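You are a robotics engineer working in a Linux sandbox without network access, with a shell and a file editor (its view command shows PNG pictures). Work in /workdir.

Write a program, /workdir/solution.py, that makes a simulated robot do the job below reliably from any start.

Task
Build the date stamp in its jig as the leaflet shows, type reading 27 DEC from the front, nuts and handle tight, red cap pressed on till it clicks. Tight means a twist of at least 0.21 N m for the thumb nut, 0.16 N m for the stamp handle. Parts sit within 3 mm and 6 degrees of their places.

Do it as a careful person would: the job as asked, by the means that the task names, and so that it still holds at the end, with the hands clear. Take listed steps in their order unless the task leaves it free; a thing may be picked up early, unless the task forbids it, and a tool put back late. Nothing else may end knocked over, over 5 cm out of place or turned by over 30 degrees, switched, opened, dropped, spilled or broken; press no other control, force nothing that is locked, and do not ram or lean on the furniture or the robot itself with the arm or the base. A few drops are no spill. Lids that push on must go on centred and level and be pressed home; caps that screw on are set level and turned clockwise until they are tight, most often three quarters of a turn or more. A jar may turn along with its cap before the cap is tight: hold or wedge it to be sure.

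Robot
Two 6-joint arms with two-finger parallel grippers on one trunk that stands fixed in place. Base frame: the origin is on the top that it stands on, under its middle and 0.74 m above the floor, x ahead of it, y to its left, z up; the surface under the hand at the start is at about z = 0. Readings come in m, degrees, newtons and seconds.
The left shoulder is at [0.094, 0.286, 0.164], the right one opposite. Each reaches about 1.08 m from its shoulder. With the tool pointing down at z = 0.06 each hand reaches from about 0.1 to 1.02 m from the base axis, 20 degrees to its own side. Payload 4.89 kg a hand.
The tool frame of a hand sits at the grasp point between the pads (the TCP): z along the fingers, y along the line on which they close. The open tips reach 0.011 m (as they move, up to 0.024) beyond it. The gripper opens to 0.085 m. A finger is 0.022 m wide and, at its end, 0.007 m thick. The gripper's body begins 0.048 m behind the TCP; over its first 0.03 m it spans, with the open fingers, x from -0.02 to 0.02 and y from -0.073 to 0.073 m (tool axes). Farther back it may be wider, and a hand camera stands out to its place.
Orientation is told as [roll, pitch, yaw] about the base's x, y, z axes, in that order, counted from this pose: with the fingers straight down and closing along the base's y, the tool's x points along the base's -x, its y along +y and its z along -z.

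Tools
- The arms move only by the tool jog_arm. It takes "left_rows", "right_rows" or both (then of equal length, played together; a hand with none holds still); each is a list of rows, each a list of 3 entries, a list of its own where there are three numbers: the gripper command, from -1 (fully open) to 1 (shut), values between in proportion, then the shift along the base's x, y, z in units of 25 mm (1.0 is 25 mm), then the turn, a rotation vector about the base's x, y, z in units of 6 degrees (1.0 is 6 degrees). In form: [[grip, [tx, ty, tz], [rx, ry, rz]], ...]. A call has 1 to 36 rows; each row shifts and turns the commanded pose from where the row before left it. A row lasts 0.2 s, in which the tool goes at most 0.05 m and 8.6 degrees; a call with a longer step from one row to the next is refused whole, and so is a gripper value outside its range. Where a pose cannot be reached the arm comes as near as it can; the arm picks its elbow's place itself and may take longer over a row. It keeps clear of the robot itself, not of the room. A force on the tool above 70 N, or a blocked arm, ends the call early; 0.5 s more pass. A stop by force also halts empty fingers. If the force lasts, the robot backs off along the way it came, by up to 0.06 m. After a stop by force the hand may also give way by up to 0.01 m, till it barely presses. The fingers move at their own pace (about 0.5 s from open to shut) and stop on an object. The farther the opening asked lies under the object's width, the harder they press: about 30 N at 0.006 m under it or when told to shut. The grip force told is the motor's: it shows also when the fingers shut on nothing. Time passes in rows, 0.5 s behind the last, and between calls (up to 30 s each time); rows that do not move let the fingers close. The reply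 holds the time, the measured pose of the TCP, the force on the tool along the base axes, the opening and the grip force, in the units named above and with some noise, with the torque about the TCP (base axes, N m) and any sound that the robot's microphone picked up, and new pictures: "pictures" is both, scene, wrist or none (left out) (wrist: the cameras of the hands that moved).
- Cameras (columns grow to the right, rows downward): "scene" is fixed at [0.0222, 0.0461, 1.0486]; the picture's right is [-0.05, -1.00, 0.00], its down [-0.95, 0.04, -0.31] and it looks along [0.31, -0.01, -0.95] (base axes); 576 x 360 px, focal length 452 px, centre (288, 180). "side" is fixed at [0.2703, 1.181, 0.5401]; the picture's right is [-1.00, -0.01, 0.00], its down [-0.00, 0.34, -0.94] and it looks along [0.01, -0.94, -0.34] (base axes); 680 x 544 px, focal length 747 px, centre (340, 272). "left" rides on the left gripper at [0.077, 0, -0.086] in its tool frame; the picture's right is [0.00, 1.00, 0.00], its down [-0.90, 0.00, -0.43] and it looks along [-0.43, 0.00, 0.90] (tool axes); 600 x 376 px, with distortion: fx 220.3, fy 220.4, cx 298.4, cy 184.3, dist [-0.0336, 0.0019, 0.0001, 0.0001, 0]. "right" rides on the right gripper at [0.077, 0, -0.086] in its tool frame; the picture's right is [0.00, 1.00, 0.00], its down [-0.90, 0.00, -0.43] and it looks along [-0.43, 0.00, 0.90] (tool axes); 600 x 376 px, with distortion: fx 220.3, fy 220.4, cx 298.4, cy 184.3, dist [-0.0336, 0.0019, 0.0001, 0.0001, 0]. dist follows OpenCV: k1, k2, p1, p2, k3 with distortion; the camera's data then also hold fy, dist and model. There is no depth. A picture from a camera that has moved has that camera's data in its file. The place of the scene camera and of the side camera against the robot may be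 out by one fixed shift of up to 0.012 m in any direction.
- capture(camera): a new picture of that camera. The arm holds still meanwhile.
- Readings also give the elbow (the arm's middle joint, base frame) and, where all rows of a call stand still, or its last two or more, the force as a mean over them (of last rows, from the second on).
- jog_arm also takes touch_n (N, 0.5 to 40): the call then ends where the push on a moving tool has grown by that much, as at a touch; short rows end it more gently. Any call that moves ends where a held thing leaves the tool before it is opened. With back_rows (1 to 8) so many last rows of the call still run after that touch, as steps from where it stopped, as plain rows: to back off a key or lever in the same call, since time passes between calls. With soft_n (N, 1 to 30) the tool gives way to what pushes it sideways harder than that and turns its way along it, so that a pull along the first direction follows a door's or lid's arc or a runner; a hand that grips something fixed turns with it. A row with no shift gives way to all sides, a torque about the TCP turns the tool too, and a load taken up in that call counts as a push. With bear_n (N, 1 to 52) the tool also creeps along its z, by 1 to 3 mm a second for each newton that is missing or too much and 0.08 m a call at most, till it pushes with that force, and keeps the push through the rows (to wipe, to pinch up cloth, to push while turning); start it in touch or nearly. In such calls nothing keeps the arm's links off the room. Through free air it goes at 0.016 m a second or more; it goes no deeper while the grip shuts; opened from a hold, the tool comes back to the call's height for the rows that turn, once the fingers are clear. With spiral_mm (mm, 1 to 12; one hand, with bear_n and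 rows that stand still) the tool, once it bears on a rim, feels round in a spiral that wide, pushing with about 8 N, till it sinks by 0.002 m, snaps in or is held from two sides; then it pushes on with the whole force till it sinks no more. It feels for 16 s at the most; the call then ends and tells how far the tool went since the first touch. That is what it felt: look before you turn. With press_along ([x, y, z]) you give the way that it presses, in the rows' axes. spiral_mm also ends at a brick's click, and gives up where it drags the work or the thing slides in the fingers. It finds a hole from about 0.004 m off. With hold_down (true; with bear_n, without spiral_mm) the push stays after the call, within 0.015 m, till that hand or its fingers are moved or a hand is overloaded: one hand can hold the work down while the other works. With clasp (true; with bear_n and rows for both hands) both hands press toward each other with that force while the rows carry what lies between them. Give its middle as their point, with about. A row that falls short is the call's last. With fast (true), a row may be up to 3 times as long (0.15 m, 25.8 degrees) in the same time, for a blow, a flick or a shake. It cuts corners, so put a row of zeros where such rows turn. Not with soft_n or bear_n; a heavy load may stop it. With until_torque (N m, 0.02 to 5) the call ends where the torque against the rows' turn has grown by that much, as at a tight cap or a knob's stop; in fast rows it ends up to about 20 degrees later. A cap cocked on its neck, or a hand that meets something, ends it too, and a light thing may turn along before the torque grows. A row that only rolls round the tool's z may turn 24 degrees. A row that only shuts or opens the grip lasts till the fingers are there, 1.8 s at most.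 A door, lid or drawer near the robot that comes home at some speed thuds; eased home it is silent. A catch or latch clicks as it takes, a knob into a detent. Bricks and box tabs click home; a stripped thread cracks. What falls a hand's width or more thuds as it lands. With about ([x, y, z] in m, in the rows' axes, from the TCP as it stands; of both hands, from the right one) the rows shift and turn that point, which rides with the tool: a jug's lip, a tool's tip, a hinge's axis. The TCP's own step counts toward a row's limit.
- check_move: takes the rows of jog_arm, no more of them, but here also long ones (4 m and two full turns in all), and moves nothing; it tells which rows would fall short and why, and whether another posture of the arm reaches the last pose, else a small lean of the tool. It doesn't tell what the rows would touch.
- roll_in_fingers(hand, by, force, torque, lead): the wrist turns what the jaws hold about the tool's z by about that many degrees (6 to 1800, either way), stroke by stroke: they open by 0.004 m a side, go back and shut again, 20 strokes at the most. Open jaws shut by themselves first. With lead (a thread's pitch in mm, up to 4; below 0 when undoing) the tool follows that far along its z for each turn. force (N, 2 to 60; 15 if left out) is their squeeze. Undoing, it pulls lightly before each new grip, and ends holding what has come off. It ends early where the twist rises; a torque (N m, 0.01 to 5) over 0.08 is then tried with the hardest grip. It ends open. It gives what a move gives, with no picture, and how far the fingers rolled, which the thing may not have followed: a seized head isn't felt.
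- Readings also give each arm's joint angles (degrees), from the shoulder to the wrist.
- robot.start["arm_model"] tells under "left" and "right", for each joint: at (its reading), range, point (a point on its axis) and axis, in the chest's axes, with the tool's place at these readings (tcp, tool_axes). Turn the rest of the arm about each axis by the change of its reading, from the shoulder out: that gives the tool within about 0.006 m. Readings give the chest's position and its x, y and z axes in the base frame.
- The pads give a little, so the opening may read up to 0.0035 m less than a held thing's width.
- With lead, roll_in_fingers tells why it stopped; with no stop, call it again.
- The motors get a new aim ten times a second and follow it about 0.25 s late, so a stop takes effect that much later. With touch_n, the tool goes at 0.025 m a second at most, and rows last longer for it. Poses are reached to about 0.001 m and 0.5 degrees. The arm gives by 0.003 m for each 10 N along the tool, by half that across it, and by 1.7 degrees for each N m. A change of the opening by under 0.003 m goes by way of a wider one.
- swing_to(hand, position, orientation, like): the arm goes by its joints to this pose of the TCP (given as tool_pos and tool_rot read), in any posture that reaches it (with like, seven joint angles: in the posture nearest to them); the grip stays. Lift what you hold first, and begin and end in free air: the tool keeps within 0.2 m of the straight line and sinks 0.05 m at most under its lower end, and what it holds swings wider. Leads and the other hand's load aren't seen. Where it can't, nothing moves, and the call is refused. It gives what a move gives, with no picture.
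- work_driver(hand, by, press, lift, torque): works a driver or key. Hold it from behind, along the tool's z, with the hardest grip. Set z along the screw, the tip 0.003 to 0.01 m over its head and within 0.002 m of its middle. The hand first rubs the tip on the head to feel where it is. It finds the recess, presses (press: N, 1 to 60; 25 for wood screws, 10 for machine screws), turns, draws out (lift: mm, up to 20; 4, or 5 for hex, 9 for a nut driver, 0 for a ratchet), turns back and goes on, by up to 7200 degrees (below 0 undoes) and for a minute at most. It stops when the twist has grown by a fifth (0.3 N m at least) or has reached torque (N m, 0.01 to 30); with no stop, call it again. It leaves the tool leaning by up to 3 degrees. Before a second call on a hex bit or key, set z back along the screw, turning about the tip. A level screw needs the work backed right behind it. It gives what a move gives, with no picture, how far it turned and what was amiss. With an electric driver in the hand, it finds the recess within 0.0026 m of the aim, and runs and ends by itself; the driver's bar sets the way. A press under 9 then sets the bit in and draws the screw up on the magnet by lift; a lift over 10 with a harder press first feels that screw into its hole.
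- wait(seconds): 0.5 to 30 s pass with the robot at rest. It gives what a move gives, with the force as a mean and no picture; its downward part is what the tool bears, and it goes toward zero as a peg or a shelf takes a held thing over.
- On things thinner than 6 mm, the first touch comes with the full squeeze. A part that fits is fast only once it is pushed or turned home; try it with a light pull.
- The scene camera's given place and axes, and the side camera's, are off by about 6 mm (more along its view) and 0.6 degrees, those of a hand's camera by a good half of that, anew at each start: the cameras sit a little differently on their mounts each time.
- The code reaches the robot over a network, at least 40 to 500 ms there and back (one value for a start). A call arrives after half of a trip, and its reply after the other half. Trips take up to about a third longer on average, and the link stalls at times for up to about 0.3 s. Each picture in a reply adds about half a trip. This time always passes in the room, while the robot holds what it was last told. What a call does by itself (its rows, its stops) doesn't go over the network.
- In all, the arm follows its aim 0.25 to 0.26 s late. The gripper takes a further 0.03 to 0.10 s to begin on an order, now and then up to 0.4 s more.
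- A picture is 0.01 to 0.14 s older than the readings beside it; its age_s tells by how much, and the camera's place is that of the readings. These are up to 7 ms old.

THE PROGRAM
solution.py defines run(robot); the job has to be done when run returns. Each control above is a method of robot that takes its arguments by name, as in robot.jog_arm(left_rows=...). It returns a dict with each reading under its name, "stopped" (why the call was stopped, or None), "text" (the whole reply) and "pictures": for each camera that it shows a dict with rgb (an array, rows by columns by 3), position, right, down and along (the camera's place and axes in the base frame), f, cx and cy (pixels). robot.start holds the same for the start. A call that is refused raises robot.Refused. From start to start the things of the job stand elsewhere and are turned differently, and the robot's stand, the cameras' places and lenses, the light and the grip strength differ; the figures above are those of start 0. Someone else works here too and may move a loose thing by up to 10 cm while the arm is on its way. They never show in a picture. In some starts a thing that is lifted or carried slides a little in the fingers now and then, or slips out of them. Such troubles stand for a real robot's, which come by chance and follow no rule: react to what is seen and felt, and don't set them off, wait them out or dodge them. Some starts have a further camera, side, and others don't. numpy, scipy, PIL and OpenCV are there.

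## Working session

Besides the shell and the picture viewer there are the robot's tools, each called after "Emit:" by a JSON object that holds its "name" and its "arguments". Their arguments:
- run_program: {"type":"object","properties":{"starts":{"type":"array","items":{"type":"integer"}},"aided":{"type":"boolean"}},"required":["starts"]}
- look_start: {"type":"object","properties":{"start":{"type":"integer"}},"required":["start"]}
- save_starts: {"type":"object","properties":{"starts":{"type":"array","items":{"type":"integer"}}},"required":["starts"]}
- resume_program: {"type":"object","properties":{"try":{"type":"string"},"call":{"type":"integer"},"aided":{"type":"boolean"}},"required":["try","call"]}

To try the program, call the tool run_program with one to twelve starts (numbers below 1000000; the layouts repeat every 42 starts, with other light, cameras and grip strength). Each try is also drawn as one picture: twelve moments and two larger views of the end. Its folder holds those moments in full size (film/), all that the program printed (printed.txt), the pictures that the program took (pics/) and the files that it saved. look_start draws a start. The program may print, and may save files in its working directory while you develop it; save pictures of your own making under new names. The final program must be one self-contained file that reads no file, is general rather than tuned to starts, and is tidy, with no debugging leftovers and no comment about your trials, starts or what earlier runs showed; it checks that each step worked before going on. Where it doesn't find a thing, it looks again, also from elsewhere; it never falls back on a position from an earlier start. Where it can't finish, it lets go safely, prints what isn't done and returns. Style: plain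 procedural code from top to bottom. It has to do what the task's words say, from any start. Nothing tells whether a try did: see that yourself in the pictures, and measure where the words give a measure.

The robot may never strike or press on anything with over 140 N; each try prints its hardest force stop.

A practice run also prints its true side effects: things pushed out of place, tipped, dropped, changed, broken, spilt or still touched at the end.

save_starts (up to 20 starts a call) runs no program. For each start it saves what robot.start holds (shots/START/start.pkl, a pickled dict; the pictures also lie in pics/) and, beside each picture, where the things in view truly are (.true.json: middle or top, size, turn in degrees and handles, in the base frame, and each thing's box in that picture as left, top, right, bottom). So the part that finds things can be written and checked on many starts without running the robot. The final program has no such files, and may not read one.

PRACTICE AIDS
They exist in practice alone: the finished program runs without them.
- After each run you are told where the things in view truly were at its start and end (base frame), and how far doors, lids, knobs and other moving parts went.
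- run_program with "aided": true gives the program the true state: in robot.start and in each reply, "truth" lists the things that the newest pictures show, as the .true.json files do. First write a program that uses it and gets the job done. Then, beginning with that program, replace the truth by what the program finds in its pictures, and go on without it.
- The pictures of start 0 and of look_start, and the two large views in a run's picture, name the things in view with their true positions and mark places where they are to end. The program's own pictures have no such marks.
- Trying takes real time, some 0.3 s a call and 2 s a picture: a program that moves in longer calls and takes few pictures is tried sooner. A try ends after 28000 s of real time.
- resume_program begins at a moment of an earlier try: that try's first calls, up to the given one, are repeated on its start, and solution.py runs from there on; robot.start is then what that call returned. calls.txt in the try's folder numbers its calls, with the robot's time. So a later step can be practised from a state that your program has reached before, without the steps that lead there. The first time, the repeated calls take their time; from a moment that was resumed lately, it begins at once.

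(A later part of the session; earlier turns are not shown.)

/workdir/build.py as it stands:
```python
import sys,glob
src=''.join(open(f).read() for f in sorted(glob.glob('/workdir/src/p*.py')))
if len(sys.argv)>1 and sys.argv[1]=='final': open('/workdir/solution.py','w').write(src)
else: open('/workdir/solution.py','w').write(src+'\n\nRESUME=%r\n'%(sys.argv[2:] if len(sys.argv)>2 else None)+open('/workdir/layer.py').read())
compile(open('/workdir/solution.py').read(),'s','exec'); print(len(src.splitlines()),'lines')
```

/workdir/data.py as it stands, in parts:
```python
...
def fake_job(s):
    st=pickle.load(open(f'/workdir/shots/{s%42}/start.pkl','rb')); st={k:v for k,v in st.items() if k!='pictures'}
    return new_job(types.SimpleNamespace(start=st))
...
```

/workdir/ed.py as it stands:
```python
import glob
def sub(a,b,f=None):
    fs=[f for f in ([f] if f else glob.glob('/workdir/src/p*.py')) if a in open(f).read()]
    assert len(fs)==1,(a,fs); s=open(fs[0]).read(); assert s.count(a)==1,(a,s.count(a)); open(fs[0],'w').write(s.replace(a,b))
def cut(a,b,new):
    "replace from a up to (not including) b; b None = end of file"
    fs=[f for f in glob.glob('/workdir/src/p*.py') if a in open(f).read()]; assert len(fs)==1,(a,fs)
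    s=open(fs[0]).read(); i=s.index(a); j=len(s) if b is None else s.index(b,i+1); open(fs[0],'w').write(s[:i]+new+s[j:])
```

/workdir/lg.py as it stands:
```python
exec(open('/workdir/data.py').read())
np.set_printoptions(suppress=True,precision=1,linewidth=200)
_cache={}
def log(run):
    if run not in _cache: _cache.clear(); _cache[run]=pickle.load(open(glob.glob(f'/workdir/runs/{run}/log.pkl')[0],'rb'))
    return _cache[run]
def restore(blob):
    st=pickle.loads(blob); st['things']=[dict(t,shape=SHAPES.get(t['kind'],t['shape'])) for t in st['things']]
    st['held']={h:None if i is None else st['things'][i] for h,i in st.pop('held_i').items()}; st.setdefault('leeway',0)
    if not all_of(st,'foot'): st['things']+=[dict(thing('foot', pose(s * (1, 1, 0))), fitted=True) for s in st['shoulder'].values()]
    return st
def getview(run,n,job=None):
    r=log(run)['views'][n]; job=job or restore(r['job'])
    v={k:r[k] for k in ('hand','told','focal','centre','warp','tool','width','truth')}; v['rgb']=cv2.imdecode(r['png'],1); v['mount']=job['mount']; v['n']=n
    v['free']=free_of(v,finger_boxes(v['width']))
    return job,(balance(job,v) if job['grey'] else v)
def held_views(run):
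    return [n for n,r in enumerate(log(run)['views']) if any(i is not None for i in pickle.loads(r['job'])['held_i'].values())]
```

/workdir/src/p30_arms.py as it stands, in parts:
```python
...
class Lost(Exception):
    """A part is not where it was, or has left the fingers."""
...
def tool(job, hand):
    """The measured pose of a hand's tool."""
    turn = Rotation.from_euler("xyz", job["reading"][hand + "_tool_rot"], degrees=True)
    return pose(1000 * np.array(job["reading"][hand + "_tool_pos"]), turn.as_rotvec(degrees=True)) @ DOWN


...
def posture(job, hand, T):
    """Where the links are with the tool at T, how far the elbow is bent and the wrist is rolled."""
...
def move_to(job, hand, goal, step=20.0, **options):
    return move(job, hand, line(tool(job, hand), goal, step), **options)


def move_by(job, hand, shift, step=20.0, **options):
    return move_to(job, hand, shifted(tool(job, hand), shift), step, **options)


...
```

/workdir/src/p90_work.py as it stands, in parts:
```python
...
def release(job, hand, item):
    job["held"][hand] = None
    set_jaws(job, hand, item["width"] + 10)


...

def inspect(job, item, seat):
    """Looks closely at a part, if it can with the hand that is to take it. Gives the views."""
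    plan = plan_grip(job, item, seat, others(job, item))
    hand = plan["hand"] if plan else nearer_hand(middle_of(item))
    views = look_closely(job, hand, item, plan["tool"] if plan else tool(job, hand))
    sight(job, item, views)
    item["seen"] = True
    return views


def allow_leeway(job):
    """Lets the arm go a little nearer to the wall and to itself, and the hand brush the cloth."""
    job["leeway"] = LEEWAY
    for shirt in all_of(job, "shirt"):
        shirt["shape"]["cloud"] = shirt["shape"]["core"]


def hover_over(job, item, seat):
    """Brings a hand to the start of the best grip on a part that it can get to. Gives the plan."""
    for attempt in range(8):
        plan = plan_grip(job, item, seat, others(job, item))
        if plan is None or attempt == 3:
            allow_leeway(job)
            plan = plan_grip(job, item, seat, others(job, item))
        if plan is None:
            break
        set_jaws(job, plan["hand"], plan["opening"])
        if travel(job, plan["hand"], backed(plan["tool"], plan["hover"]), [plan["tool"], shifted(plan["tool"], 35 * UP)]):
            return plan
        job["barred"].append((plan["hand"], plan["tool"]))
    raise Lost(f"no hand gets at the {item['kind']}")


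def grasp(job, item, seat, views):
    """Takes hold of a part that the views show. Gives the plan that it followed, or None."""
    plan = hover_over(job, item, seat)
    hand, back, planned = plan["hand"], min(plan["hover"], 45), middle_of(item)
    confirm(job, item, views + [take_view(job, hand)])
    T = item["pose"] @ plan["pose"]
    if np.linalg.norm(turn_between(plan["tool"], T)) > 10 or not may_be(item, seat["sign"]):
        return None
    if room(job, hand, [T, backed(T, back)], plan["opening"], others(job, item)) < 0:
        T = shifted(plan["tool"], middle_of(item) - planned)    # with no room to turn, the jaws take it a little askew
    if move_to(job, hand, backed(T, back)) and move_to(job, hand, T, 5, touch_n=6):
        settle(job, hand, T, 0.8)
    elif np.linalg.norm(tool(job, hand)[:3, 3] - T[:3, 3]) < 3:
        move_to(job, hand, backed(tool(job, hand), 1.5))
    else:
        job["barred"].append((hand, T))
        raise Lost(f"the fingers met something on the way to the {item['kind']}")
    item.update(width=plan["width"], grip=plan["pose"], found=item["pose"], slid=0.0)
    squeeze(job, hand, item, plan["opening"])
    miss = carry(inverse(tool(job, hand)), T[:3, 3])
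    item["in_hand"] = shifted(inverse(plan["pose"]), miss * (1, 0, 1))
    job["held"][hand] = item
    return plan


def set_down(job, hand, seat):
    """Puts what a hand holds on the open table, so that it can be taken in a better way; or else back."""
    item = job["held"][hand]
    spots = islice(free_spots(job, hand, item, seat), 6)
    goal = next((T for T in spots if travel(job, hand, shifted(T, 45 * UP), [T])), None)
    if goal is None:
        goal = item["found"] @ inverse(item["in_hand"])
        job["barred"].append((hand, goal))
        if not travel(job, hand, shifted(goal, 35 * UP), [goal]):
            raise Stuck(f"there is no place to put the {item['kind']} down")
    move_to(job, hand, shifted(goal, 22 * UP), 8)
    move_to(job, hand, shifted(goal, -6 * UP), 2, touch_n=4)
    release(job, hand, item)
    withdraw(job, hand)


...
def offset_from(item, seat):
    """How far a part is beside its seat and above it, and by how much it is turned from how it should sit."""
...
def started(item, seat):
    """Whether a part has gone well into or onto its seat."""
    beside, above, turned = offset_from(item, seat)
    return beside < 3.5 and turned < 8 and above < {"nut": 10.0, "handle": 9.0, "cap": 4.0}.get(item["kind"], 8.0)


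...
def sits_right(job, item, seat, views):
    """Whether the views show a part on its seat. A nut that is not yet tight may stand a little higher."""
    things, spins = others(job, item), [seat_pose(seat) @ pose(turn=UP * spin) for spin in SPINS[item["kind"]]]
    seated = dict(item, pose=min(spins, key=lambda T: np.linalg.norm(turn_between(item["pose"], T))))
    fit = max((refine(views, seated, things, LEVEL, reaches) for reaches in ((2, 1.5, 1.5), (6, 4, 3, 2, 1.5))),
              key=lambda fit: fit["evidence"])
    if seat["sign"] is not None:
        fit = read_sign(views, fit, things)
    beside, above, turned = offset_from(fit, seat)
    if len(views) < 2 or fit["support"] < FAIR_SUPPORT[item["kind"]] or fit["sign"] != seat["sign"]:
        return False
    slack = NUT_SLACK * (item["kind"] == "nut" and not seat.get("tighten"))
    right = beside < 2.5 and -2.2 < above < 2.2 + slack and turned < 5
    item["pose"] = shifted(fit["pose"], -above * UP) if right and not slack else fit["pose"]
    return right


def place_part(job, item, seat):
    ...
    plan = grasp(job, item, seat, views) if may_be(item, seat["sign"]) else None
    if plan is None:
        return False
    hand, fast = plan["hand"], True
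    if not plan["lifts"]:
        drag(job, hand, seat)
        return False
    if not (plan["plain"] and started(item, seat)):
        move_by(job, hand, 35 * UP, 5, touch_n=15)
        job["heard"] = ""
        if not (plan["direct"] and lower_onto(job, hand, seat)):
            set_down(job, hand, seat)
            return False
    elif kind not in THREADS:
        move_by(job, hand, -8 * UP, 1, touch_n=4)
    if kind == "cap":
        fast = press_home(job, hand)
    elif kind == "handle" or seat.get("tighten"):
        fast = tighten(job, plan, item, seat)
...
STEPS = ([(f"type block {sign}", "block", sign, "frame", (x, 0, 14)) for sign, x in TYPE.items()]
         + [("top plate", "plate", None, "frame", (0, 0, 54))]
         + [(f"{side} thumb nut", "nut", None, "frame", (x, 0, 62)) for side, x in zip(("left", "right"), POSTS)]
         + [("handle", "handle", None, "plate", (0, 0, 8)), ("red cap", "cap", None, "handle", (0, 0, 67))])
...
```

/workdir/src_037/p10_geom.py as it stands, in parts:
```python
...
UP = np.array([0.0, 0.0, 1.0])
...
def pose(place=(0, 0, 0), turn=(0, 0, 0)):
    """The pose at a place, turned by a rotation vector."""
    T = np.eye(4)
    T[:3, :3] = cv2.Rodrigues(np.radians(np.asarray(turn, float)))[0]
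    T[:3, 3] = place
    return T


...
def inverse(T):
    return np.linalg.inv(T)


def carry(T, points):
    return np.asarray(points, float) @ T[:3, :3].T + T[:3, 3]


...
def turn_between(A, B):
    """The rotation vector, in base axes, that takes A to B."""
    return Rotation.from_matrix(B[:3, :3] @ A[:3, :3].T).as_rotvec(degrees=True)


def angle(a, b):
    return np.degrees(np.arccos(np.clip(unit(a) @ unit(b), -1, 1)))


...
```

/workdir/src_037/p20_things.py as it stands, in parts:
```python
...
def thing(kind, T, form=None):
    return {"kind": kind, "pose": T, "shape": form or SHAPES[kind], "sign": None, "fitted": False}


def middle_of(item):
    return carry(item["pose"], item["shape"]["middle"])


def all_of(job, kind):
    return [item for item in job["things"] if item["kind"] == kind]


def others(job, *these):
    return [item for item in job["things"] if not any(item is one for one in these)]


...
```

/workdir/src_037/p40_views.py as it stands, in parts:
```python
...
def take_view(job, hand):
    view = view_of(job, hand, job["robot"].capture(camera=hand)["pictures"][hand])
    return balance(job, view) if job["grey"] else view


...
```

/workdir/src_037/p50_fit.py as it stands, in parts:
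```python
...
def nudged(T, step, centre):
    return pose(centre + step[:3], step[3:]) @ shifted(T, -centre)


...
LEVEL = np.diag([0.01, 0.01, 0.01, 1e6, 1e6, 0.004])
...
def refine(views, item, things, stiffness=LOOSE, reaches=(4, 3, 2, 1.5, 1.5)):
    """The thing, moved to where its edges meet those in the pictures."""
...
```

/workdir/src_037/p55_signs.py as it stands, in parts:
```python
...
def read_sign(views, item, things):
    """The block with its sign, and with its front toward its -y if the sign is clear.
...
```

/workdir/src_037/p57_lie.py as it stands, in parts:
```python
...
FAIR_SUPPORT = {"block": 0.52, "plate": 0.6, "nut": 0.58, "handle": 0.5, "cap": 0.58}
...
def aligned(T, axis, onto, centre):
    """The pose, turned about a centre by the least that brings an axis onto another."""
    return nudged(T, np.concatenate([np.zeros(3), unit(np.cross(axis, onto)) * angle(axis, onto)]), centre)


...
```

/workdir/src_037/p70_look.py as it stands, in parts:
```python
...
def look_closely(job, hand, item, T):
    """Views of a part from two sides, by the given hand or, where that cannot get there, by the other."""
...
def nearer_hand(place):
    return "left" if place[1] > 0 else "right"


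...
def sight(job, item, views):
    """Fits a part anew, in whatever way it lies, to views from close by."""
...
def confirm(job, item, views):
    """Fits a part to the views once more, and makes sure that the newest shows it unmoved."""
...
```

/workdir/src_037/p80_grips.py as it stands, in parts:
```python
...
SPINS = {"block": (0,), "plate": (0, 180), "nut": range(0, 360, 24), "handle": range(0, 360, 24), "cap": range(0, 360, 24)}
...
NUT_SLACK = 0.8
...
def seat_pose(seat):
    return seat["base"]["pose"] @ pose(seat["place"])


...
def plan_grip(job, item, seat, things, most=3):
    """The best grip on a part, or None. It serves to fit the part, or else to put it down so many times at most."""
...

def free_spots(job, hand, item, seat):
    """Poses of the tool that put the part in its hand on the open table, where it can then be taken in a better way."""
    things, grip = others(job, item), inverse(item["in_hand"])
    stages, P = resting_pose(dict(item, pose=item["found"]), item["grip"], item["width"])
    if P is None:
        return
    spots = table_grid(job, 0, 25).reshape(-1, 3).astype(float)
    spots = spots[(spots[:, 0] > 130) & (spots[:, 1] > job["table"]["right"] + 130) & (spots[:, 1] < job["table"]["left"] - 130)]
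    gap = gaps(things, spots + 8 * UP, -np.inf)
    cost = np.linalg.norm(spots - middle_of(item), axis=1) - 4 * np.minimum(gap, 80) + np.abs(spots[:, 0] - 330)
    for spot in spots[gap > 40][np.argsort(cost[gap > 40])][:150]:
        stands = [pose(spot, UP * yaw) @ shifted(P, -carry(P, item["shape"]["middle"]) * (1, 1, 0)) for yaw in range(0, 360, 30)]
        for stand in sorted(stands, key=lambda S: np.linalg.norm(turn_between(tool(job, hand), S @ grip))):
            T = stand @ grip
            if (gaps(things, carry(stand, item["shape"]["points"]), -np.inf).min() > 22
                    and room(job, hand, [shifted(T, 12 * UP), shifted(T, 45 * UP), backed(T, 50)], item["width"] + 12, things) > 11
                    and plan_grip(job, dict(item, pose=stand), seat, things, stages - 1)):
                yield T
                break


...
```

View /workdir/runs/038_start212/film.png

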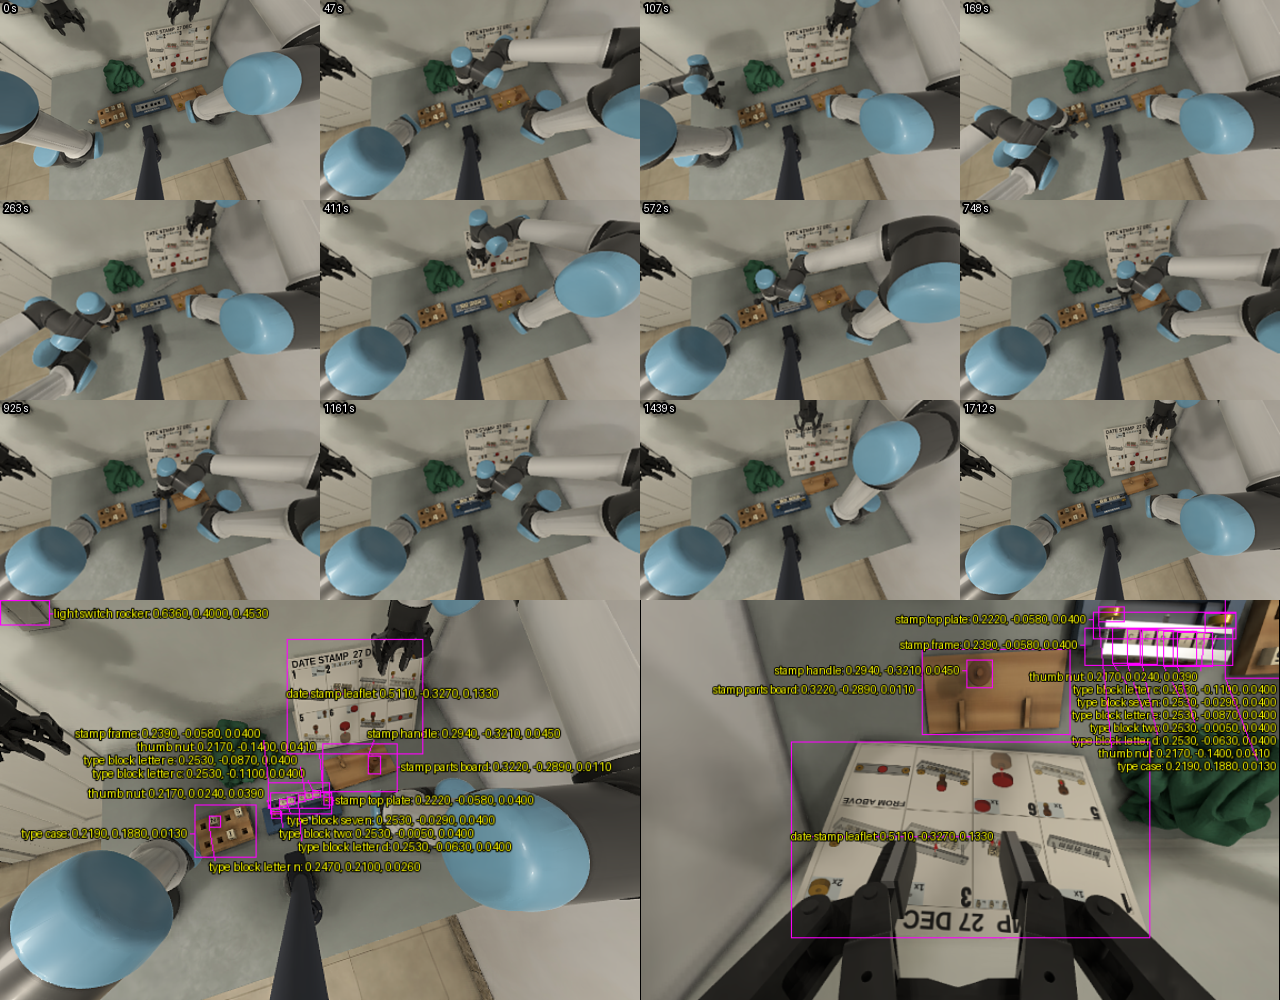

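```bash
cd /workdir; grep "'touch_n': 15" runs/0[23]*/log.txt | cut -c1-250; echo; grep -h " sight v" runs/0[23][0-9]*/log.txt | python3 -c "
import sys,re
n=0
for l in sys.stdin:
    m=re.search(r'\] (\w+?)[0-9A-Z]? at .* tilt (\d+) s.*ERR (.*) tilt (\d+)',l)
    if m:
        n+=1
        if abs(int(m[2])-int(m[4]))>10: print(l.strip()[:170])
print(n)"; awk '/install red cap/{c++} c>=1' runs/038_start238/log.txt | grep -v short | cut -c1-170 | head -50; cat src/p57_lie.py
```

```text
runs/020_start86/log.txt:[657 1173s]    stop jog_arm {'touch_n': 15} None heard None F [-0.9, -0.3, -1.0] Tz 0.02 z 43.4 OOR 
runs/025_start142/log.txt:[646 1087s]    stop jog_arm {'touch_n': 15} stopped in row 7 (right hand): the held thing left the tool; the commanded  heard None F [0.6, 0.0, -0.1] Tz 0.0 z 68.8  
runs/026_start148/log.txt:[515 746s]    stop jog_arm {'touch_n': 15} stopped in row 7 (left hand): the held thing left the tool; the commanded p heard None F [-0.2, 0.0, -0.2] Tz 0.01 z 65.4  
runs/026_start150/log.txt:[348 446s]    stop jog_arm {'touch_n': 15} stopped in row 7 (right hand): the held thing left the tool; the commanded  heard None F [0.7, 0.8, -0.2] Tz -0.01 z 59.7  
runs/038_start212/log.txt:[508 782s]    stop jog_arm {'touch_n': 15} stopped in row 4 (right hand): the force on the tool changed by as much as  heard None F [1.2, 3.1, 6.9] Tz -0.05 z 94.2  
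runs/038_start238/log.txt:[341 504s]    stop jog_arm {'touch_n': 15} stopped in row 7 (right hand): the held thing left the tool; the commanded  heard None F [-0.7, 0.2, 0.1] Tz 0.0 z 72.0  
runs/038_start238/log.txt:[862 1424s]    stop jog_arm {'touch_n': 15} None heard None F [0.0, -0.4, -0.3] Tz 0.0 z 33.4 OOR 

[696 1171s]  sight v[118, 119] cap at [ 170.  -462.9   14. ] tilt 51 s0.72  ERR [ 0.  -1.9  2. ] tilt 20 cpu 0.1
[993 1466s]  sight v[184, 185] cap at [ 169.9 -462.7   14.7] tilt 48 s0.78  ERR [-0.1 -1.7  2.7] tilt 20 cpu 0.1
[1036 1514s]  sight v[196, 197] cap at [ 169.4 -462.6   13.2] tilt 44 s0.78  ERR [-0.6 -1.6  1.2] tilt 20 cpu 0.1
[1130 1605s]  sight v[218, 219] cap at [ 170.  -462.3   13.8] tilt 47 s0.81  ERR [-0.  -1.3  1.8] tilt 20 cpu 0.1
[1220 1686s]  sight v[107, 108] cap at [ 168.5 -460.7    8.3] tilt 0 s0.82  ERR [-1.5  0.3 -3.7] tilt 20 cpu 0.1
[732 1083s]  sight v[152, 153] cap at [ 529.  -230.3   88.1] tilt 88 s0.62  ERR [ 219.  -226.3  -48.9] tilt 0 cpu 0.8
[383 474s]  sight v[77, 78] nut at [ 329.9 -432.7    8.8] tilt 0 s0.80  ERR [ 0.9  0.3 -0.2] tilt 11 cpu 0.1
[499 686s]  sight v[99, 100] nut at [ 322.2 -296.9   16.6] tilt 0 s0.74  ERR [-0.8 -1.9 -1.4] tilt 21 cpu 0.2
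[371 466s]  sight v[74, 75] nut at [ 267.8 -110.4    8.8] tilt 0 s0.73  ERR [-0.2  1.6 -0.2] tilt 12 cpu 0.1
[359 528s]  sight v[71, 72] nut at [ 212.8 -159.9    8.9] tilt 0 s0.75  ERR [-0.2  2.1 -0.1] tilt 12 cpu 0.1
[500 771s]  sight v[88, 89] nut at [ 208.7 -137.6   76.7] tilt 180 s0.76  ERR [-0.3  0.4  6.7] tilt 0 cpu 0.2
[521 806s]  sight v[91, 92] nut at [ 343.9 -160.    53.1] tilt 0 s0.58  ERR [0.9 0.  0.1] tilt 16 cpu 1.2
[693 1177s]  sight v[119, 120] nut at [ 211.3 -140.1   45.5] tilt 121 s0.67  ERR [-5.7 -0.1  4.5] tilt 90 cpu 1.0
[819 1372s]  sight v[157, 158] nut at [ 215.2 -139.4   39.1] tilt 178 s0.64  ERR [-1.8  0.6 -1.9] tilt 90 cpu 1.1
[949 1568s]  sight v[195, 196] nut at [ 214.8 -139.5   40.2] tilt 163 s0.61  ERR [-2.2  0.5 -0.8] tilt 90 cpu 1.6
[348 541s]  sight v[72, 73] nut at [ 213.3 -160.1   14.5] tilt 166 s0.71  ERR [0.3 1.9 5.5] tilt 12 cpu 0.1
913
[704 1234s] == install red cap
[704 1234s]  plan cpu 0.9 None
[710 1244s]  sight v[135, 136] cap at [ 170.6 -459.8   13.1] tilt 22 s0.82  ERR [0.6 1.2 1.1] tilt 20 cpu 0.1
[710 1244s]  plan cpu 0.6 None
[710 1244s]  plan cpu 0.7 right direct=False plain=False w31 open47 cost17.8 lean 50 roll 45 grip [ 7.   5.9 29.8]
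[715 1247s]    route right [ 210.3 -484.7   62.2] None cpu 0.1
[715 1247s]  plan cpu 0.8 None
[715 1247s]  plan cpu 0.7 None
[715 1247s] grasp raised no hand gets at the cap
[722 1253s]    route right [ 240.2 -459.4  225.1] None cpu 0.1
[724 1253s]    stop jog_arm {} None heard None F [0.1, 0.6, 0.6] Tz -0.01 z 225.2 OOR 
[728 1258s]    route right [ 240.2 -459.3  265.1] None cpu 0.0
[734 1264s] search_near cpu 0 [ 170.6 -459.8   13.1] ['cap at [ 170.5 -460.3   11.3] tilt 12 s0.86']
[734 1264s]  plan cpu 0.2 right direct=False plain=False w31 open49 cost9.7 lean 44 roll 29 grip [-1.4 -2.5 28.1]
[740 1271s]  sight v[140, 141] cap at [ 170.8 -459.6   12.7] tilt 21 s0.82  ERR [0.8 1.4 0.7] tilt 20 cpu 0.1
[740 1271s]  plan cpu 0.8 None
[740 1271s]  plan cpu 0.8 None
[740 1271s] grasp raised no hand gets at the cap
[757 1292s]    route left [435.  191.4 324.1] None cpu 0.0
[774 1310s]    route right [ 435.  -206.6  327.8] None cpu 0.0
[774 1310s] survey cpu 4 {'left': 561, 'right': -684, 'back': 592} views 152
[774 1310s]        jig at [209.9 -54.7  14. ] tilt 0 s0.00  ERR [-0.1  0.3 -0. ] tilt 0
[774 1310s]        frame at [210.8 -55.   50.5] tilt 0 s0.00  ERR [ 0.8 -0.   2.5] tilt 0 dyaw -0.1
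[774 1310s]        blockE at [209.2 -84.3  34. ] tilt 0 s0.84 m0.92  ERR [-0.8 -0.3  0. ] tilt 0 dyaw -0.4
[774 1310s]        blockD at [209.3 -60.4  34. ] tilt 0 s0.77 m0.93  ERR [-0.7 -0.4 -0. ] tilt 0 dyaw -0.5
[774 1310s]        block7 at [209.4 -25.9  34. ] tilt 0 s0.76 m0.92  ERR [-0.6  0.1 -0. ] tilt 0 dyaw -0.2
[774 1310s]        block2 at [209.4  -2.3  34. ] tilt 0 s0.77 m0.94  ERR [-0.6  0.7 -0. ] tilt 0 dyaw -0.2
[774 1310s]        blockC at [ 209.  -108.3   34. ] tilt 0 s0.73 m0.94  ERR [-1.   0.7  0. ] tilt 0 dyaw -1.1
[774 1310s]        plate at [210.5 -55.7  64.5] tilt 0 s0.83  ERR [ 0.5 -0.7  0.5] tilt 0 dyaw 0.2
[774 1310s]        handle at [210.1 -54.9  98.3] tilt 0 s0.65  ERR [ 0.1  0.1 -0.7] tilt 0
[774 1310s]        nut at [210.2  27.6  69.5] tilt 0 s0.81  ERR [0.2 0.6 0.5] tilt 0
[774 1310s]        nut at [ 209.5 -136.1   69.5] tilt 0 s0.82  ERR [-1.5  0.9  0.5] tilt 0
[774 1310s]        board at [ 209.4 -334.9   10.5] tilt 0 s0.79  ERR [-0.6  0.1 -0.5] tilt 0
[774 1310s]        case at [209.9 190.1  13. ] tilt 0 s0.80  ERR [-0.1  0.1  0. ] tilt 0
[774 1310s]        leaflet at [ 472.5 -300.1  132.5] tilt 0 s0.52  ERR [ 1.5 -4.1 -0.5] tilt 0
[774 1310s]        cap at [ 170.  -460.9   11.1] tilt 25 s0.88  ERR [-0.   0.1 -0.9] tilt 20
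[774 1310s]        block5 at [239.7 133.2  26. ] tilt 0 s0.85 m0.89  ERR [-0.3  0.2 -0. ] tilt 0 dyaw 1.0
[774 1310s]        blockN at [239.8 209.1  26.2] tilt 0 s0.79 m0.89  ERR [-0.2  0.1  0.2] tilt 0 dyaw -0.5
[774 1310s]        block1 at [179.9 171.1  26. ] tilt 0 s0.73 m0.87  ERR [-0.1  0.1  0. ] tilt 0 dyaw 0.5
[774 1310s]  plan cpu 0.8 None
[780 1323s]  sight v[152, 153] cap at [ 170.5 -460.4   12. ] tilt 20 s0.82  ERR [0.5 0.6 0. ] tilt 20 cpu 0.1
[780 1323s]  plan cpu 0.7 None
[780 1323s]  plan cpu 0.7 None
[780 1323s] grasp raised no hand gets at the cap
[787 1328s]    route right [ 239.7 -460.4  225.2] None cpu 0.0
[793 1335s] search_near cpu 0 [ 170.5 -460.4   12. ] ['cap at [ 170.3 -460.4   10.4] tilt 13 s0.88']
[793 1335s]  plan cpu 0.7 right direct=False plain=False w31 open47 cost12.3 lean 38 roll 41 grip [ 1.4  8.1 28.7]
[799 1343s]  sight v[157, 158] cap at [ 170.7 -460.1   12.6] tilt 23 s0.83  ERR [0.7 0.9 0.6] tilt 20 cpu 0.1
[799 1343s]  plan cpu 0.8 None
[799 1343s]  plan cpu 0.8 None


# ---------------------------------------------------------------------------
# How a part lies.
# ---------------------------------------------------------------------------

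def tipped(tilts, spins=(0,)):
    """Turns that spin a thing about its own axis and tip it over by each tilt, toward so many headings."""
    return [pose(turn=UP * yaw) @ pose(turn=(tilt, 0, 0)) @ pose(turn=UP * spin)
            for tilt, count in tilts for yaw in np.arange(count) * 360 / count for spin in spins]


# The ways in which each part may lie, the likelier ones first.
WAYS_TO_LIE = {
    "block": [tipped([(0, 1)], range(0, 180, 12)),
              tipped([(90, 24)], (0, 90)) + tipped([(180, 1)], range(0, 180, 15)),
              tipped([(25, 6), (50, 10), (70, 12), (115, 12), (150, 6)], (0, 45, 90, 135))],
    "nut": [tipped([(0, 1), (20, 6), (48, 10), (180, 1)]), tipped([(70, 12), (92, 12), (125, 10), (160, 6)])],
    "cap": [tipped([(0, 1), (22, 8), (180, 1)]), tipped([(50, 10), (90, 16), (130, 10), (158, 6)])],
    "handle": [tipped([(0, 1), (12, 8)]), tipped([(30, 12), (55, 20), (82, 30), (98, 30), (125, 20), (180, 1)])],
}
# The support at which a fit needs no rival, and the least that a fit may have from close by and from afar.
GOOD_SUPPORT = {"block": 0.64, "plate": 0.62, "nut": 0.7, "handle": 0.6, "cap": 0.74}
FAIR_SUPPORT = {"block": 0.52, "plate": 0.6, "nut": 0.58, "handle": 0.5, "cap": 0.58}
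LEAST_SUPPORT = 0.46


def above_flat_ground(item, things):
    """How high a part is over its ground; None where the ground is uneven and might prop it up."""
    corners = carry(item["pose"], item["shape"]["corners"])
    rim = corners + 2 * unit((corners - middle_of(item)) * (1, 1, 0))
    rim[:, 2] = corners[:, 2].min() + 6
    heights = gaps([other for other in things if other["kind"] != "foot"], rim) - 6
    return heights.mean() if np.ptp(heights) < 1.5 and abs(heights.mean()) < 4.5 else None


def aligned(T, axis, onto, centre):
    """The pose, turned about a centre by the least that brings an axis onto another."""
    return nudged(T, np.concatenate([np.zeros(3), unit(np.cross(axis, onto)) * angle(axis, onto)]), centre)


def doubted(item, things):
    """The fit, counting for less if it floats or is sunk, or is a cap that leans so far that it would topple."""
    points = carry(item["pose"], item["shape"]["points"])
    in_pocket = item["kind"] == "block" and item["pose"][2, 2] > 0.7
    sunk = -gaps([other for other in things if other["kind"] not in ("shirt", "foot") and not in_pocket], points).min()
    toppling = item["kind"] == "cap" and 0.2 < abs(item["pose"][2, 2]) < 0.8
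    afloat = gaps([other for other in things if other["kind"] != "leaflet"], points).min()
    doubt = 0.08 * sum([afloat > 3, afloat > 12, afloat > 24, sunk > 3.5, sunk > 7, toppling])
    return dict(item, support=item["support"] - doubt, evidence=item["evidence"] - doubt * item["length"])


def levelled(views, item, things):
    """The part set square to the table, if it must be so or if the pictures allow it as well as its tilt."""
    axes = item["pose"][:3, :3].T if item["kind"] == "block" else item["pose"][:3, 2:3].T
    axis = max(np.vstack([axes, -axes]), key=lambda a: a[2])
    if angle(axis, UP) > (60 if item["kind"] in ("block", "cap") else 30):
        return item
    if item["kind"] == "plate" and abs(item["pose"][2, 0]) > np.sin(np.radians(3)):
        return item
    level = refine(views, dict(item, pose=aligned(item["pose"], axis, UP, middle_of(item))), things, LEVEL, (4, 3, 2, 1.5))
    height = above_flat_ground(level, things)
    if height is not None:
        return refine(views, dict(level, pose=shifted(level["pose"], -height * UP)), things, STANDING, (2, 1.5))
    if item["kind"] == "cap" and gaps(things, carry(level["pose"], [(0, 0, 0), (0, 0, 15)])).min() > 2:
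        return item
    return level if level["evidence"] > 0.9 * item["evidence"] else item


def fitted(views, guess, things):
    """The part as the pictures show it, starting from a guess."""
    item = doubted(levelled(views, refine(views, guess, things), things), things)
    return read_sign(views, item, things) if item["kind"] == "block" else item


def turned_over(item):
    core = np.array(CORES[item["kind"]])
    return dict(item, pose=item["pose"] @ pose(core, (180, 0, 0)) @ pose(-core))


def locate(views, kind, things, places, ways, spans):
    """The best fit for a part near some places. Less likely ones are tried while the fit is not good enough."""
    fits = []
    for turns in ways:
        for place in places:
            fits += [fitted(views, guess, things) for guess in scan(views, kind, things, place, turns, spans)]
            fits += [fitted(views, turned_over(fit), things) for fit in fits[-2:] if kind == "nut" and abs(fit["pose"][2, 2]) < 0.6]
            best = max(fits, key=lambda item: item["evidence"])
            if best["support"] > GOOD_SUPPORT[kind]:
                return best
            if best["support"] < LEAST_SUPPORT - 0.05:
                break
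    return best
```

```bash
cd /workdir; cat > e1.py <<'EOF'
from ed import *
cut('def inspect(job, item, seat):','def allow_leeway','''def fit_on_seat(job, item, seat, views):
    """The part, if the views show it standing level on its seat or near it; else None."""
    things, spins = others(job, item), [seat_pose(seat) @ pose(turn=UP * spin) for spin in SPINS[item["kind"]]]
    seated = dict(item, pose=min(spins, key=lambda T: np.linalg.norm(turn_between(item["pose"], T))))
    fit = max((refine(views, seated, things, LEVEL, reaches) for reaches in ((2, 1.5, 1.5), (6, 4, 3, 2, 1.5))),
              key=lambda fit: fit["evidence"])
    if seat["sign"] is not None:
        fit = read_sign(views, fit, things)
    return fit if len(views) > 1 and fit["support"] > FAIR_SUPPORT[item["kind"]] and fit["sign"] == seat["sign"] else None


def inspect(job, item, seat):
    """Looks closely at a part, if it can with the hand that is to take it. Gives the views."""
    plan = plan_grip(job, item, seat, others(job, item))
    hand = plan["hand"] if plan else nearer_hand(middle_of(item))
    views = look_closely(job, hand, item, plan["tool"] if plan else tool(job, hand))
    at_seat = np.linalg.norm(middle_of(item) - carry(seat_pose(seat), item["shape"]["middle"])) < 12
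    fit = fit_on_seat(job, item, seat, views) if at_seat else None
    if fit is not None and started(fit, seat):
        item.update(fit)
    else:
        sight(job, item, views)
    item["seen"] = True
    return views


''')
cut('''    things, spins = others(job, item), [seat_pose(seat) @ pose(turn=UP * spin) for spin in SPINS[item["kind"]]]
    seated = dict(item, pose=min(spins, key=lambda T: np.linalg.norm(turn_between(item["pose"], T))))
    fit = max((refine(views, seated, things, LEVEL, reaches) for reaches in ((2, 1.5, 1.5), (6, 4, 3, 2, 1.5))),
              key=lambda fit: fit["evidence"])
    if seat["sign"] is not None:
        fit = read_sign(views, fit, things)
    beside, above''','    slack = NUT_SLACK','''    fit = fit_on_seat(job, item, seat, views)
    if fit is None:
        return False
    beside, above, turned = offset_from(fit, seat)
''')
sub('''        move_by(job, hand, 35 * UP, 5, touch_n=15)
        job["heard"] = ""
''','''        lift(job, hand)
''')
sub('''def set_down(job, hand, seat):''','''def lift(job, hand):
    """Lifts what a hand has gripped; what does not come free is put back."""
    item, here = job["held"][hand], tool(job, hand)
    move_by(job, hand, 35 * UP, 5, touch_n=12)
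    if "force" in str(job["reading"]["stopped"]):
        move_to(job, hand, here, 3)
        release(job, hand, item)
        job["barred"].append((hand, here))
        raise Lost(f"the {item['kind']} does not come free")
    job["heard"] = ""


def set_down(job, hand, seat):''')
sub('''            allow_leeway(job)
            plan = plan_grip(job, item, seat, others(job, item))
''','''            allow_leeway(job)
            plan = plan_grip(job, item, seat, others(job, item)) or askew_grip(job, item, seat)
''')
sub('''def hover_over(job, item, seat):''','''def askew_grip(job, item, seat):
    """A grip on a part that leans a little, as if it stood straight; it serves to put the part down. Or None."""
    axis = item["pose"][:3, 2]
    straight = dict(item, pose=aligned(item["pose"], axis, UP, middle_of(item)))
    plan = plan_grip(job, straight, seat, others(job, item)) if 3 < angle(axis, UP) < 30 else None
    return plan and dict(plan, direct=False, plain=False)


def hover_over(job, item, seat):''')
sub('''    hand, back, planned = plan["hand"], min(plan["hover"], 45), middle_of(item)
    confirm(job, item, views + [take_view(job, hand)])
    T = item["pose"] @ plan["pose"]
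''','''    hand, back, planned = plan["hand"], min(plan["hover"], 45), dict(item)
    confirm(job, item, views + [take_view(job, hand)])
    T = item["pose"] @ inverse(planned["pose"]) @ plan["tool"]
''')
sub('''middle_of(item) - planned)    # with no room to turn, the jaws take it a little askew''','''middle_of(item) - middle_of(planned))    # there is no room to turn with it''')
sub('''found=item["pose"], slid=0.0)''','''found=T @ inverse(plan["pose"]), slid=0.0)''')
EOF
python3 e1.py; python3 build.py; cat > t42.py <<'EOF'
exec(open('/workdir/lg.py').read())
run='038_start238'
job,v=getview(run,136); V=[getview(run,k,job)[1] for k in (135,136)]
job['parked']=fake_job(0)['parked']
it=all_of(job,'cap')[0]; sight(job,it,V); print(middle_of(it),it['support'],it['pose'][:3,2])
seat=dict(zip(("name", "kind", "sign", "on", "place"), STEPS[9])); seat['base']=all_of(job,'handle')[0]
job['leeway']=8
for f in (lambda:plan_grip(job,it,seat,others(job,it)),lambda:askew_grip(job,it,seat)):
  job['barred']=[]
  for k in range(6):
    t0=time.time(); r=f()
    if not r: print(None); break
    T=r['tool']; a=posture(job,'right',T); print(r['hand'],r['hover'],r['opening'],'%.1f'%r['cost'],'lean %.0f'%angle(T[:3,2],-UP),r['pose'][:3,3],T[:3,3],'pan %.0f bend %.0f roll %.0f'%(a['pan'],a['bend'],a['roll']),'%.1f'%(time.time()-t0))
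    job['barred'].append((r['hand'],T))
EOF
python3 t42.py; awk '/install red cap/{c++} c>=1' runs/038_start238/log.txt | cut -c1-250 | grep -v "  \] \|     [a-z]" | tail -42 | head -30
```

```text
1939 lines
[ 170.6 -459.8   13.1] 0.8244946482859271 [-0.  -0.4  0.9]
right 45 47.4 17.8 lean 50 [ 7.   5.9 29.8] [ 179.3 -469.2   33.5] pan -50 bend 146 roll 45 1.0
None
right 65 49.4 11.5 lean 45 [ 7.4  2.7 28.5] [ 177.7 -463.3   34.1] pan -51 bend 149 roll 18 0.4
right 65 49.4 12.0 lean 45 [ 7.4  2.7 28.5] [ 177.7 -463.3   34.1] pan -51 bend 149 roll -162 0.6
right 65 49.4 12.0 lean 35 [ 6.3  5.3 28.7] [ 178.8 -460.7   34.3] pan -43 bend 155 roll -149 0.6
None
[799 1343s]  plan cpu 0.8 None
[799 1343s]  plan cpu 0.8 None
[799 1343s] grasp raised no hand gets at the cap
[816 1363s]    route left [435.  245.4 337.8] None cpu 0.0
[833 1382s]    route right [ 435.  -249.1  330.1] None cpu 0.0
[833 1382s] survey cpu 4 {'left': 561, 'right': -684, 'back': 591} views 169
[833 1382s]  plan cpu 0.7 None
[839 1395s]  sight v[169, 170] cap at [ 170.8 -459.8   13. ] tilt 22 s0.82  ERR [0.8 1.2 1. ] tilt 20 cpu 0.3
[839 1395s]  plan cpu 0.8 None
[839 1395s]  plan cpu 0.8 None
[839 1395s] grasp raised no hand gets at the cap
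[848 1406s] search_near cpu 0 [ 170.8 -459.8   13. ] ['cap at [ 170.4 -460.3   11.5] tilt 16 s0.86']
[848 1406s]  plan cpu 0.9 right direct=False plain=False w31 open47 cost16.4 lean 49 roll 37 grip [ 1.4  7.8 28.5]
[854 1413s]  sight v[174, 175] cap at [ 170.6 -459.8   12.4] tilt 22 s0.83  ERR [0.6 1.2 0.4] tilt 20 cpu 0.1
[854 1413s]  plan cpu 0.8 right direct=False plain=False w31 open47 cost20.1 lean 46 roll 43 grip [ 0.9  4.9 31. ]
[858 1418s]  confirm cap at [ 170.6 -460.    11.9] tilt 22 s0.85  ERR [ 0.6  1.  -0.1] tilt 20
[860 1422s]   settle n0 [-0.  -0.7  0.4] [ 0.3 -0.1  0.1]
[861 1424s]  grasp width 31.8 in_hand [-14.    0.   28.8]
[862 1424s]    stop jog_arm {'touch_n': 15} None heard None F [0.0, -0.4, -0.3] Tz 0.0 z 33.4 OOR 
[866 1433s]    stop jog_arm {'touch_n': 4} stopped in row 14 (right hand): the force on the tool changed by as much as heard None F [0.2, 0.4, -0.2] Tz -0.01 z 31.9  
[869 1441s]  set_down [ 318.  -511.7   56.7] cpu 0.7
[869 1441s]  plan cpu 0.1 right direct=True plain=True w31 open49 cost-0.2 lean 0 roll 132 grip [ 0.   0.  25.8]
[875 1447s]  sight v[177, 178] cap at [ 314.8 -533.4    7.5] tilt 0 s0.90  ERR [-0.2 -0.4 -0.5] tilt 0 cpu 0.1
[875 1447s]  plan cpu 0.1 right direct=True plain=True w31 open49 cost-0.3 lean 0 roll 88 grip [ 0.   0.  25.8]
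[879 1452s]  confirm cap at [ 314.7 -533.3    7.5] tilt 0 s0.91  ERR [-0.3 -0.3 -0.5] tilt 0
[882 1458s]   settle n1 [ 0.4 -0.5 -0.8] [ 0.1 -0.2  0.2]
[883 1459s]  grasp width 31.5 in_hand [-0.  0. 25.]
[887 1466s]   load v180 shift [0. 0. 0.] turn [0. 0. 0.]  ERR [ 0.1  0.2 -0. ] tilt 0 Fz -0.3
[887 1466s]   aim [  0.3  -0.2 -41.5] base [210.4 -55.   62. ]  ERR [ 0.4 -0.  -0.7] tilt 0
[889 1471s]   settle n1 [0.1 0.5 0.3] [-0.  -0.1  0. ]
```

```bash
cd /workdir; cat > e1.py <<'EOF'
from ed import *
cut('def askew_grip(job, item, seat):','def hover_over','')
sub('''def free_spots(job, hand, item, seat):''','''def askew_grip(job, item, seat):
    """A grip that sits a little askew on a small part, and so serves only to put it down elsewhere; or None."""
    axis, middle = item["pose"][:3, 2], middle_of(item)
    straight = aligned(item["pose"], axis, UP, middle) if angle(axis, UP) < 30 else item["pose"]
    for _ in range(8 * (item["kind"] != "plate")):
        stray = job["chance"].uniform(-1, 1, 6) * (0, 0, 0, 5, 5, 10)
        plan = plan_grip(job, dict(item, pose=nudged(straight, stray, middle)), seat, others(job, item))
        if plan is not None:
            return dict(plan, direct=False, plain=False)
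    return None


def free_spots(job, hand, item, seat):''')
EOF
python3 e1.py; python3 build.py; python3 t42.py; cat > t43.py <<'EOF'
exec(open('/workdir/lg.py').read())
run='035_start201'
L=log(run); n=len(L['views'])-1
job,v=getview(run,n); job['parked']=fake_job(0)['parked']
it=all_of(job,'cap'); it=it[0] if it else thing('cap',pose((177,-531,0)))
print(middle_of(it),job['table'],job['leeway'])
seat=dict(zip(("name", "kind", "sign", "on", "place"), STEPS[9])); seat['base']=all_of(job,'handle')[0]
job['leeway']=8
for f in (lambda:plan_grip(job,it,seat,others(job,it)),lambda:askew_grip(job,it,seat)):
  job['barred']=[]
  for k in range(4):
    t0=time.time(); r=f()
    if not r: print(None); break
    T=r['tool']; a=posture(job,r['hand'],T); print(r['hand'],r['hover'],r['opening'],'%.1f'%r['cost'],'lean %.0f'%angle(T[:3,2],-UP),r['pose'][:3,3],T[:3,3],'pan %.0f bend %.0f roll %.0f'%(a['pan'],a['bend'],a['roll']),'%.1f'%(time.time()-t0))
    job['barred'].append((r['hand'],T))
EOF
python3 t43.py
```

```text
1943 lines
[ 170.6 -459.8   13.1] 0.8244946482859271 [-0.  -0.4  0.9]
right 45 47.4 17.8 lean 50 [ 7.   5.9 29.8] [ 179.3 -469.2   33.5] pan -50 bend 146 roll 45 1.1
None
right 65 49.4 10.7 lean 36 [ 6.8  2.5 27.3] [ 176.7 -464.5   32.7] pan -57 bend 154 roll -151 0.3
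right 65 49.4 12.7 lean 39 [ 3.8  3.2 31. ] [ 177.1 -460.9   36.2] pan -45 bend 152 roll -157 0.7
right 65 49.4 12.7 lean 43 [ 7.   5.9 29.8] [ 179.1 -460.2   35.7] pan -41 bend 151 roll 17 0.7
right 65 49.4 10.1 lean 44 [ 6.2  2.3 27.2] [ 175.7 -463.6   32.9] pan -51 bend 150 roll 27 0.3
right 65 49.4 12.3 lean 46 [ 9.2  7.7 27. ] [ 182.4 -463.1   32.4] pan -42 bend 149 roll 26 1.7
right 45 49.4 16.3 lean 45 [11.3  4.1 27. ] [ 179.7 -467.6   32.6] pan -58 bend 149 roll 21 2.0
[ 177.  -531.     7.5] {'left': 660.0, 'right': -585.0, 'back': np.float64(670.2326163265589)} 8.0
left 65 49.4 13.8 lean 55 [10.6  8.9 23.5] [ 187.6 -522.1   23.5] pan -62 bend 45 roll 111 0.9
left 30 47.4 22.3 lean 45 [ 9.2  7.7 27. ] [ 186.2 -523.3   27. ] pan -64 bend 41 roll -71 0.7
None
left 45 47.4 17.6 lean 54 [ 7.7  6.5 25.8] [ 184.  -524.1   25.9] pan -62 bend 43 roll 102 0.6
left 65 49.4 13.0 lean 54 [ 5.1  8.7 25.8] [ 183.9 -523.9   25.9] pan -63 bend 51 roll 128 0.5
left 30 47.4 19.8 lean 46 [ 5.1  4.2 27.2] [ 183.3 -527.9   27.1] pan -64 bend 37 roll 113 4.1
right 65 49.4 12.5 lean 46 [ 9.2  7.7 27. ] [ 187.  -523.5   26.6] pan -30 bend 158 roll 50 0.5
```

```bash
cd /workdir; awk '/install red cap/{c++} c>=1' runs/035_start201/log.txt | cut -c1-250 | grep -v "\]        [a-z]" | sed -n 8,50p
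```

```text
[689 1061s]    short: right hand would fall short: row 30 (row 30: the arm would meet the robot's body; short by 0.018 m and 0.0 degrees; another posture of the arm reaches the last 
[690 1061s]    short: right hand would fall short: row 32 (row 32: the arm would meet the robot's body; short by 0.02 m and 0.0 degrees; another posture of the arm reaches the last p
[690 1061s]    route right [ 186.7 -317.9   80.5] None cpu 0.3
[690 1061s]  plan cpu 0.5 right direct=False plain=False w31 open49 cost10.7 lean 35 roll -159 grip [ 6.8  2.5 27.3]
[694 1069s]  confirm cap at [ 155.4 -349.3    7.5] tilt 0 s0.91  ERR [ 0.4 -0.3 -0.5] tilt 0
[697 1074s]   settle n1 [-0.3  0.7 -0.1] [-0.  -0.1 -0. ]
[698 1076s]  grasp width 31.8 in_hand [ 9.6 -0.  26.5]
[702 1087s]    stop jog_arm {} stopped in row 10 (right hand): the held thing left the tool; the commanded heard thud F [1.3, -0.2, 0.1] Tz -0.05 z 178.9  
[702 1090s] set_down raised the cap slipped out of the fingers
[713 1104s] search_near cpu 0 [ 368.7 -435.7  159.2] []
[753 1139s] survey cpu 6 {'left': 660, 'right': -585, 'back': 670} views 140
[753 1139s]  plan cpu 0.6 left direct=False plain=False w31 open49 cost13.0 lean 55 roll 125 grip [ 7.7  6.5 25.8]
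[755 1147s]    route left [ 242.1 -469.2   85.7] None cpu 2.0
[758 1155s]    route left [ 245.4 -413.8  153.5] None cpu 0.5
[766 1170s]  sight v[140, 141, 142] cap at [ 176.9 -531.1    7.5] tilt 0 s0.92  ERR [-0.1 -0.1 -0.5] tilt 0 cpu 0.2
[766 1170s]  plan cpu 1.0 left direct=False plain=False w31 open49 cost13.8 lean 55 roll 116 grip [13.   4.7 23.5]
[769 1176s]    route left [ 225.7 -485.    60.8] None cpu 2.2
[769 1176s]  plan cpu 0.8 None
[769 1176s]  plan cpu 0.9 None
[769 1176s] grasp raised no hand gets at the cap
[808 1212s] survey cpu 5 {'left': 660, 'right': -585, 'back': 670} views 155
[808 1212s]  plan cpu 0.8 left direct=False plain=False w31 open49 cost16.9 lean 55 roll 95 grip [ 9.5  3.5 25.8]
[813 1226s]    route left [ 233.2 -435.8  173.2] None cpu 0.6
[821 1242s]  sight v[155, 156, 157] cap at [ 176.7 -531.     7.5] tilt 0 s0.90  ERR [-0.3 -0.  -0.5] tilt 0 cpu 0.2
[821 1242s]  plan cpu 0.9 None
[821 1242s]  plan cpu 0.8 None
[821 1242s] grasp raised no hand gets at the cap
[830 1256s] search_near cpu 0 [ 176.7 -531.     7.5] ['cap at [ 176.4 -531.5    7.5] tilt 0 s0.91']
[830 1256s]  plan cpu 1.2 left direct=False plain=False w31 open49 cost22.1 lean 45 roll -71 grip [-7.   5.9 29.8]
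[832 1260s]    route left [ 243.6 -474.4   88.1] None cpu 2.1
[835 1268s]    route left [ 239.4 -461.4  129. ] None cpu 1.1
[835 1268s]    route left [ 239.4 -427.9  166.1] None cpu 0.9
[843 1285s]  sight v[161, 162, 163] cap at [ 176.7 -531.     7.5] tilt 0 s0.92  ERR [-0.3  0.  -0.5] tilt 0 cpu 0.2
[843 1285s]  plan cpu 0.8 left direct=False plain=False w31 open49 cost16.9 lean 55 roll 95 grip [-1.8 10.  25.8]
[846 1291s]    route left [ 217.  -506.9   51.6] None cpu 1.7
[846 1291s]  plan cpu 0.8 None
[846 1291s]  plan cpu 0.8 None
[846 1291s] grasp raised no hand gets at the cap
[870 1314s]    route right [ 340.  -430.1  267.6] None cpu 0.0
[882 1324s] survey cpu 6 {'left': 660, 'right': -585, 'back': 670} views 175
[882 1324s]  plan cpu 0.9 left direct=False plain=False w31 open49 cost20.8 lean 45 roll -72 grip [ 7.4  2.7 28.5]
[884 1332s]    route left [ 243.9 -475.    88.3] None cpu 1.8
[887 1340s]    route left [ 239.5 -461.7  129.1] None cpu 1.2
```

```bash
cd /workdir; python3 build.py; sed -n '/^def grasp/,/^def set_down/p' src/p90_work.py
```

```text
1943 lines
def grasp(job, item, seat, views):
    """Takes hold of a part that the views show. Gives the plan that it followed, or None."""
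    plan = hover_over(job, item, seat)
    hand, back, planned = plan["hand"], min(plan["hover"], 45), dict(item)
    confirm(job, item, views + [take_view(job, hand)])
    T = item["pose"] @ inverse(planned["pose"]) @ plan["tool"]
    if np.linalg.norm(turn_between(plan["tool"], T)) > 10 or not may_be(item, seat["sign"]):
        return None
    if room(job, hand, [T, backed(T, back)], plan["opening"], others(job, item)) < 0:
        T = shifted(plan["tool"], middle_of(item) - middle_of(planned))    # there is no room to turn with it
    if move_to(job, hand, backed(T, back)) and move_to(job, hand, T, 5, touch_n=6):
        settle(job, hand, T, 0.8)
    elif np.linalg.norm(tool(job, hand)[:3, 3] - T[:3, 3]) < 3:
        move_to(job, hand, backed(tool(job, hand), 1.5))
    else:
        job["barred"].append((hand, T))
        raise Lost(f"the fingers met something on the way to the {item['kind']}")
    item.update(width=plan["width"], grip=plan["pose"], found=T @ inverse(plan["pose"]), slid=0.0)
    squeeze(job, hand, item, plan["opening"])
    miss = carry(inverse(tool(job, hand)), T[:3, 3])
    item["in_hand"] = shifted(inverse(plan["pose"]), miss * (1, 0, 1))
    job["held"][hand] = item
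    return plan


def lift(job, hand):
    """Lifts what a hand has gripped; what does not come free is put back."""
    item, here = job["held"][hand], tool(job, hand)
    move_by(job, hand, 35 * UP, 5, touch_n=12)
    if "force" in str(job["reading"]["stopped"]):
        move_to(job, hand, here, 3)
        release(job, hand, item)
        job["barred"].append((hand, here))
        raise Lost(f"the {item['kind']} does not come free")
    job["heard"] = ""


def set_down(job, hand, seat):
```

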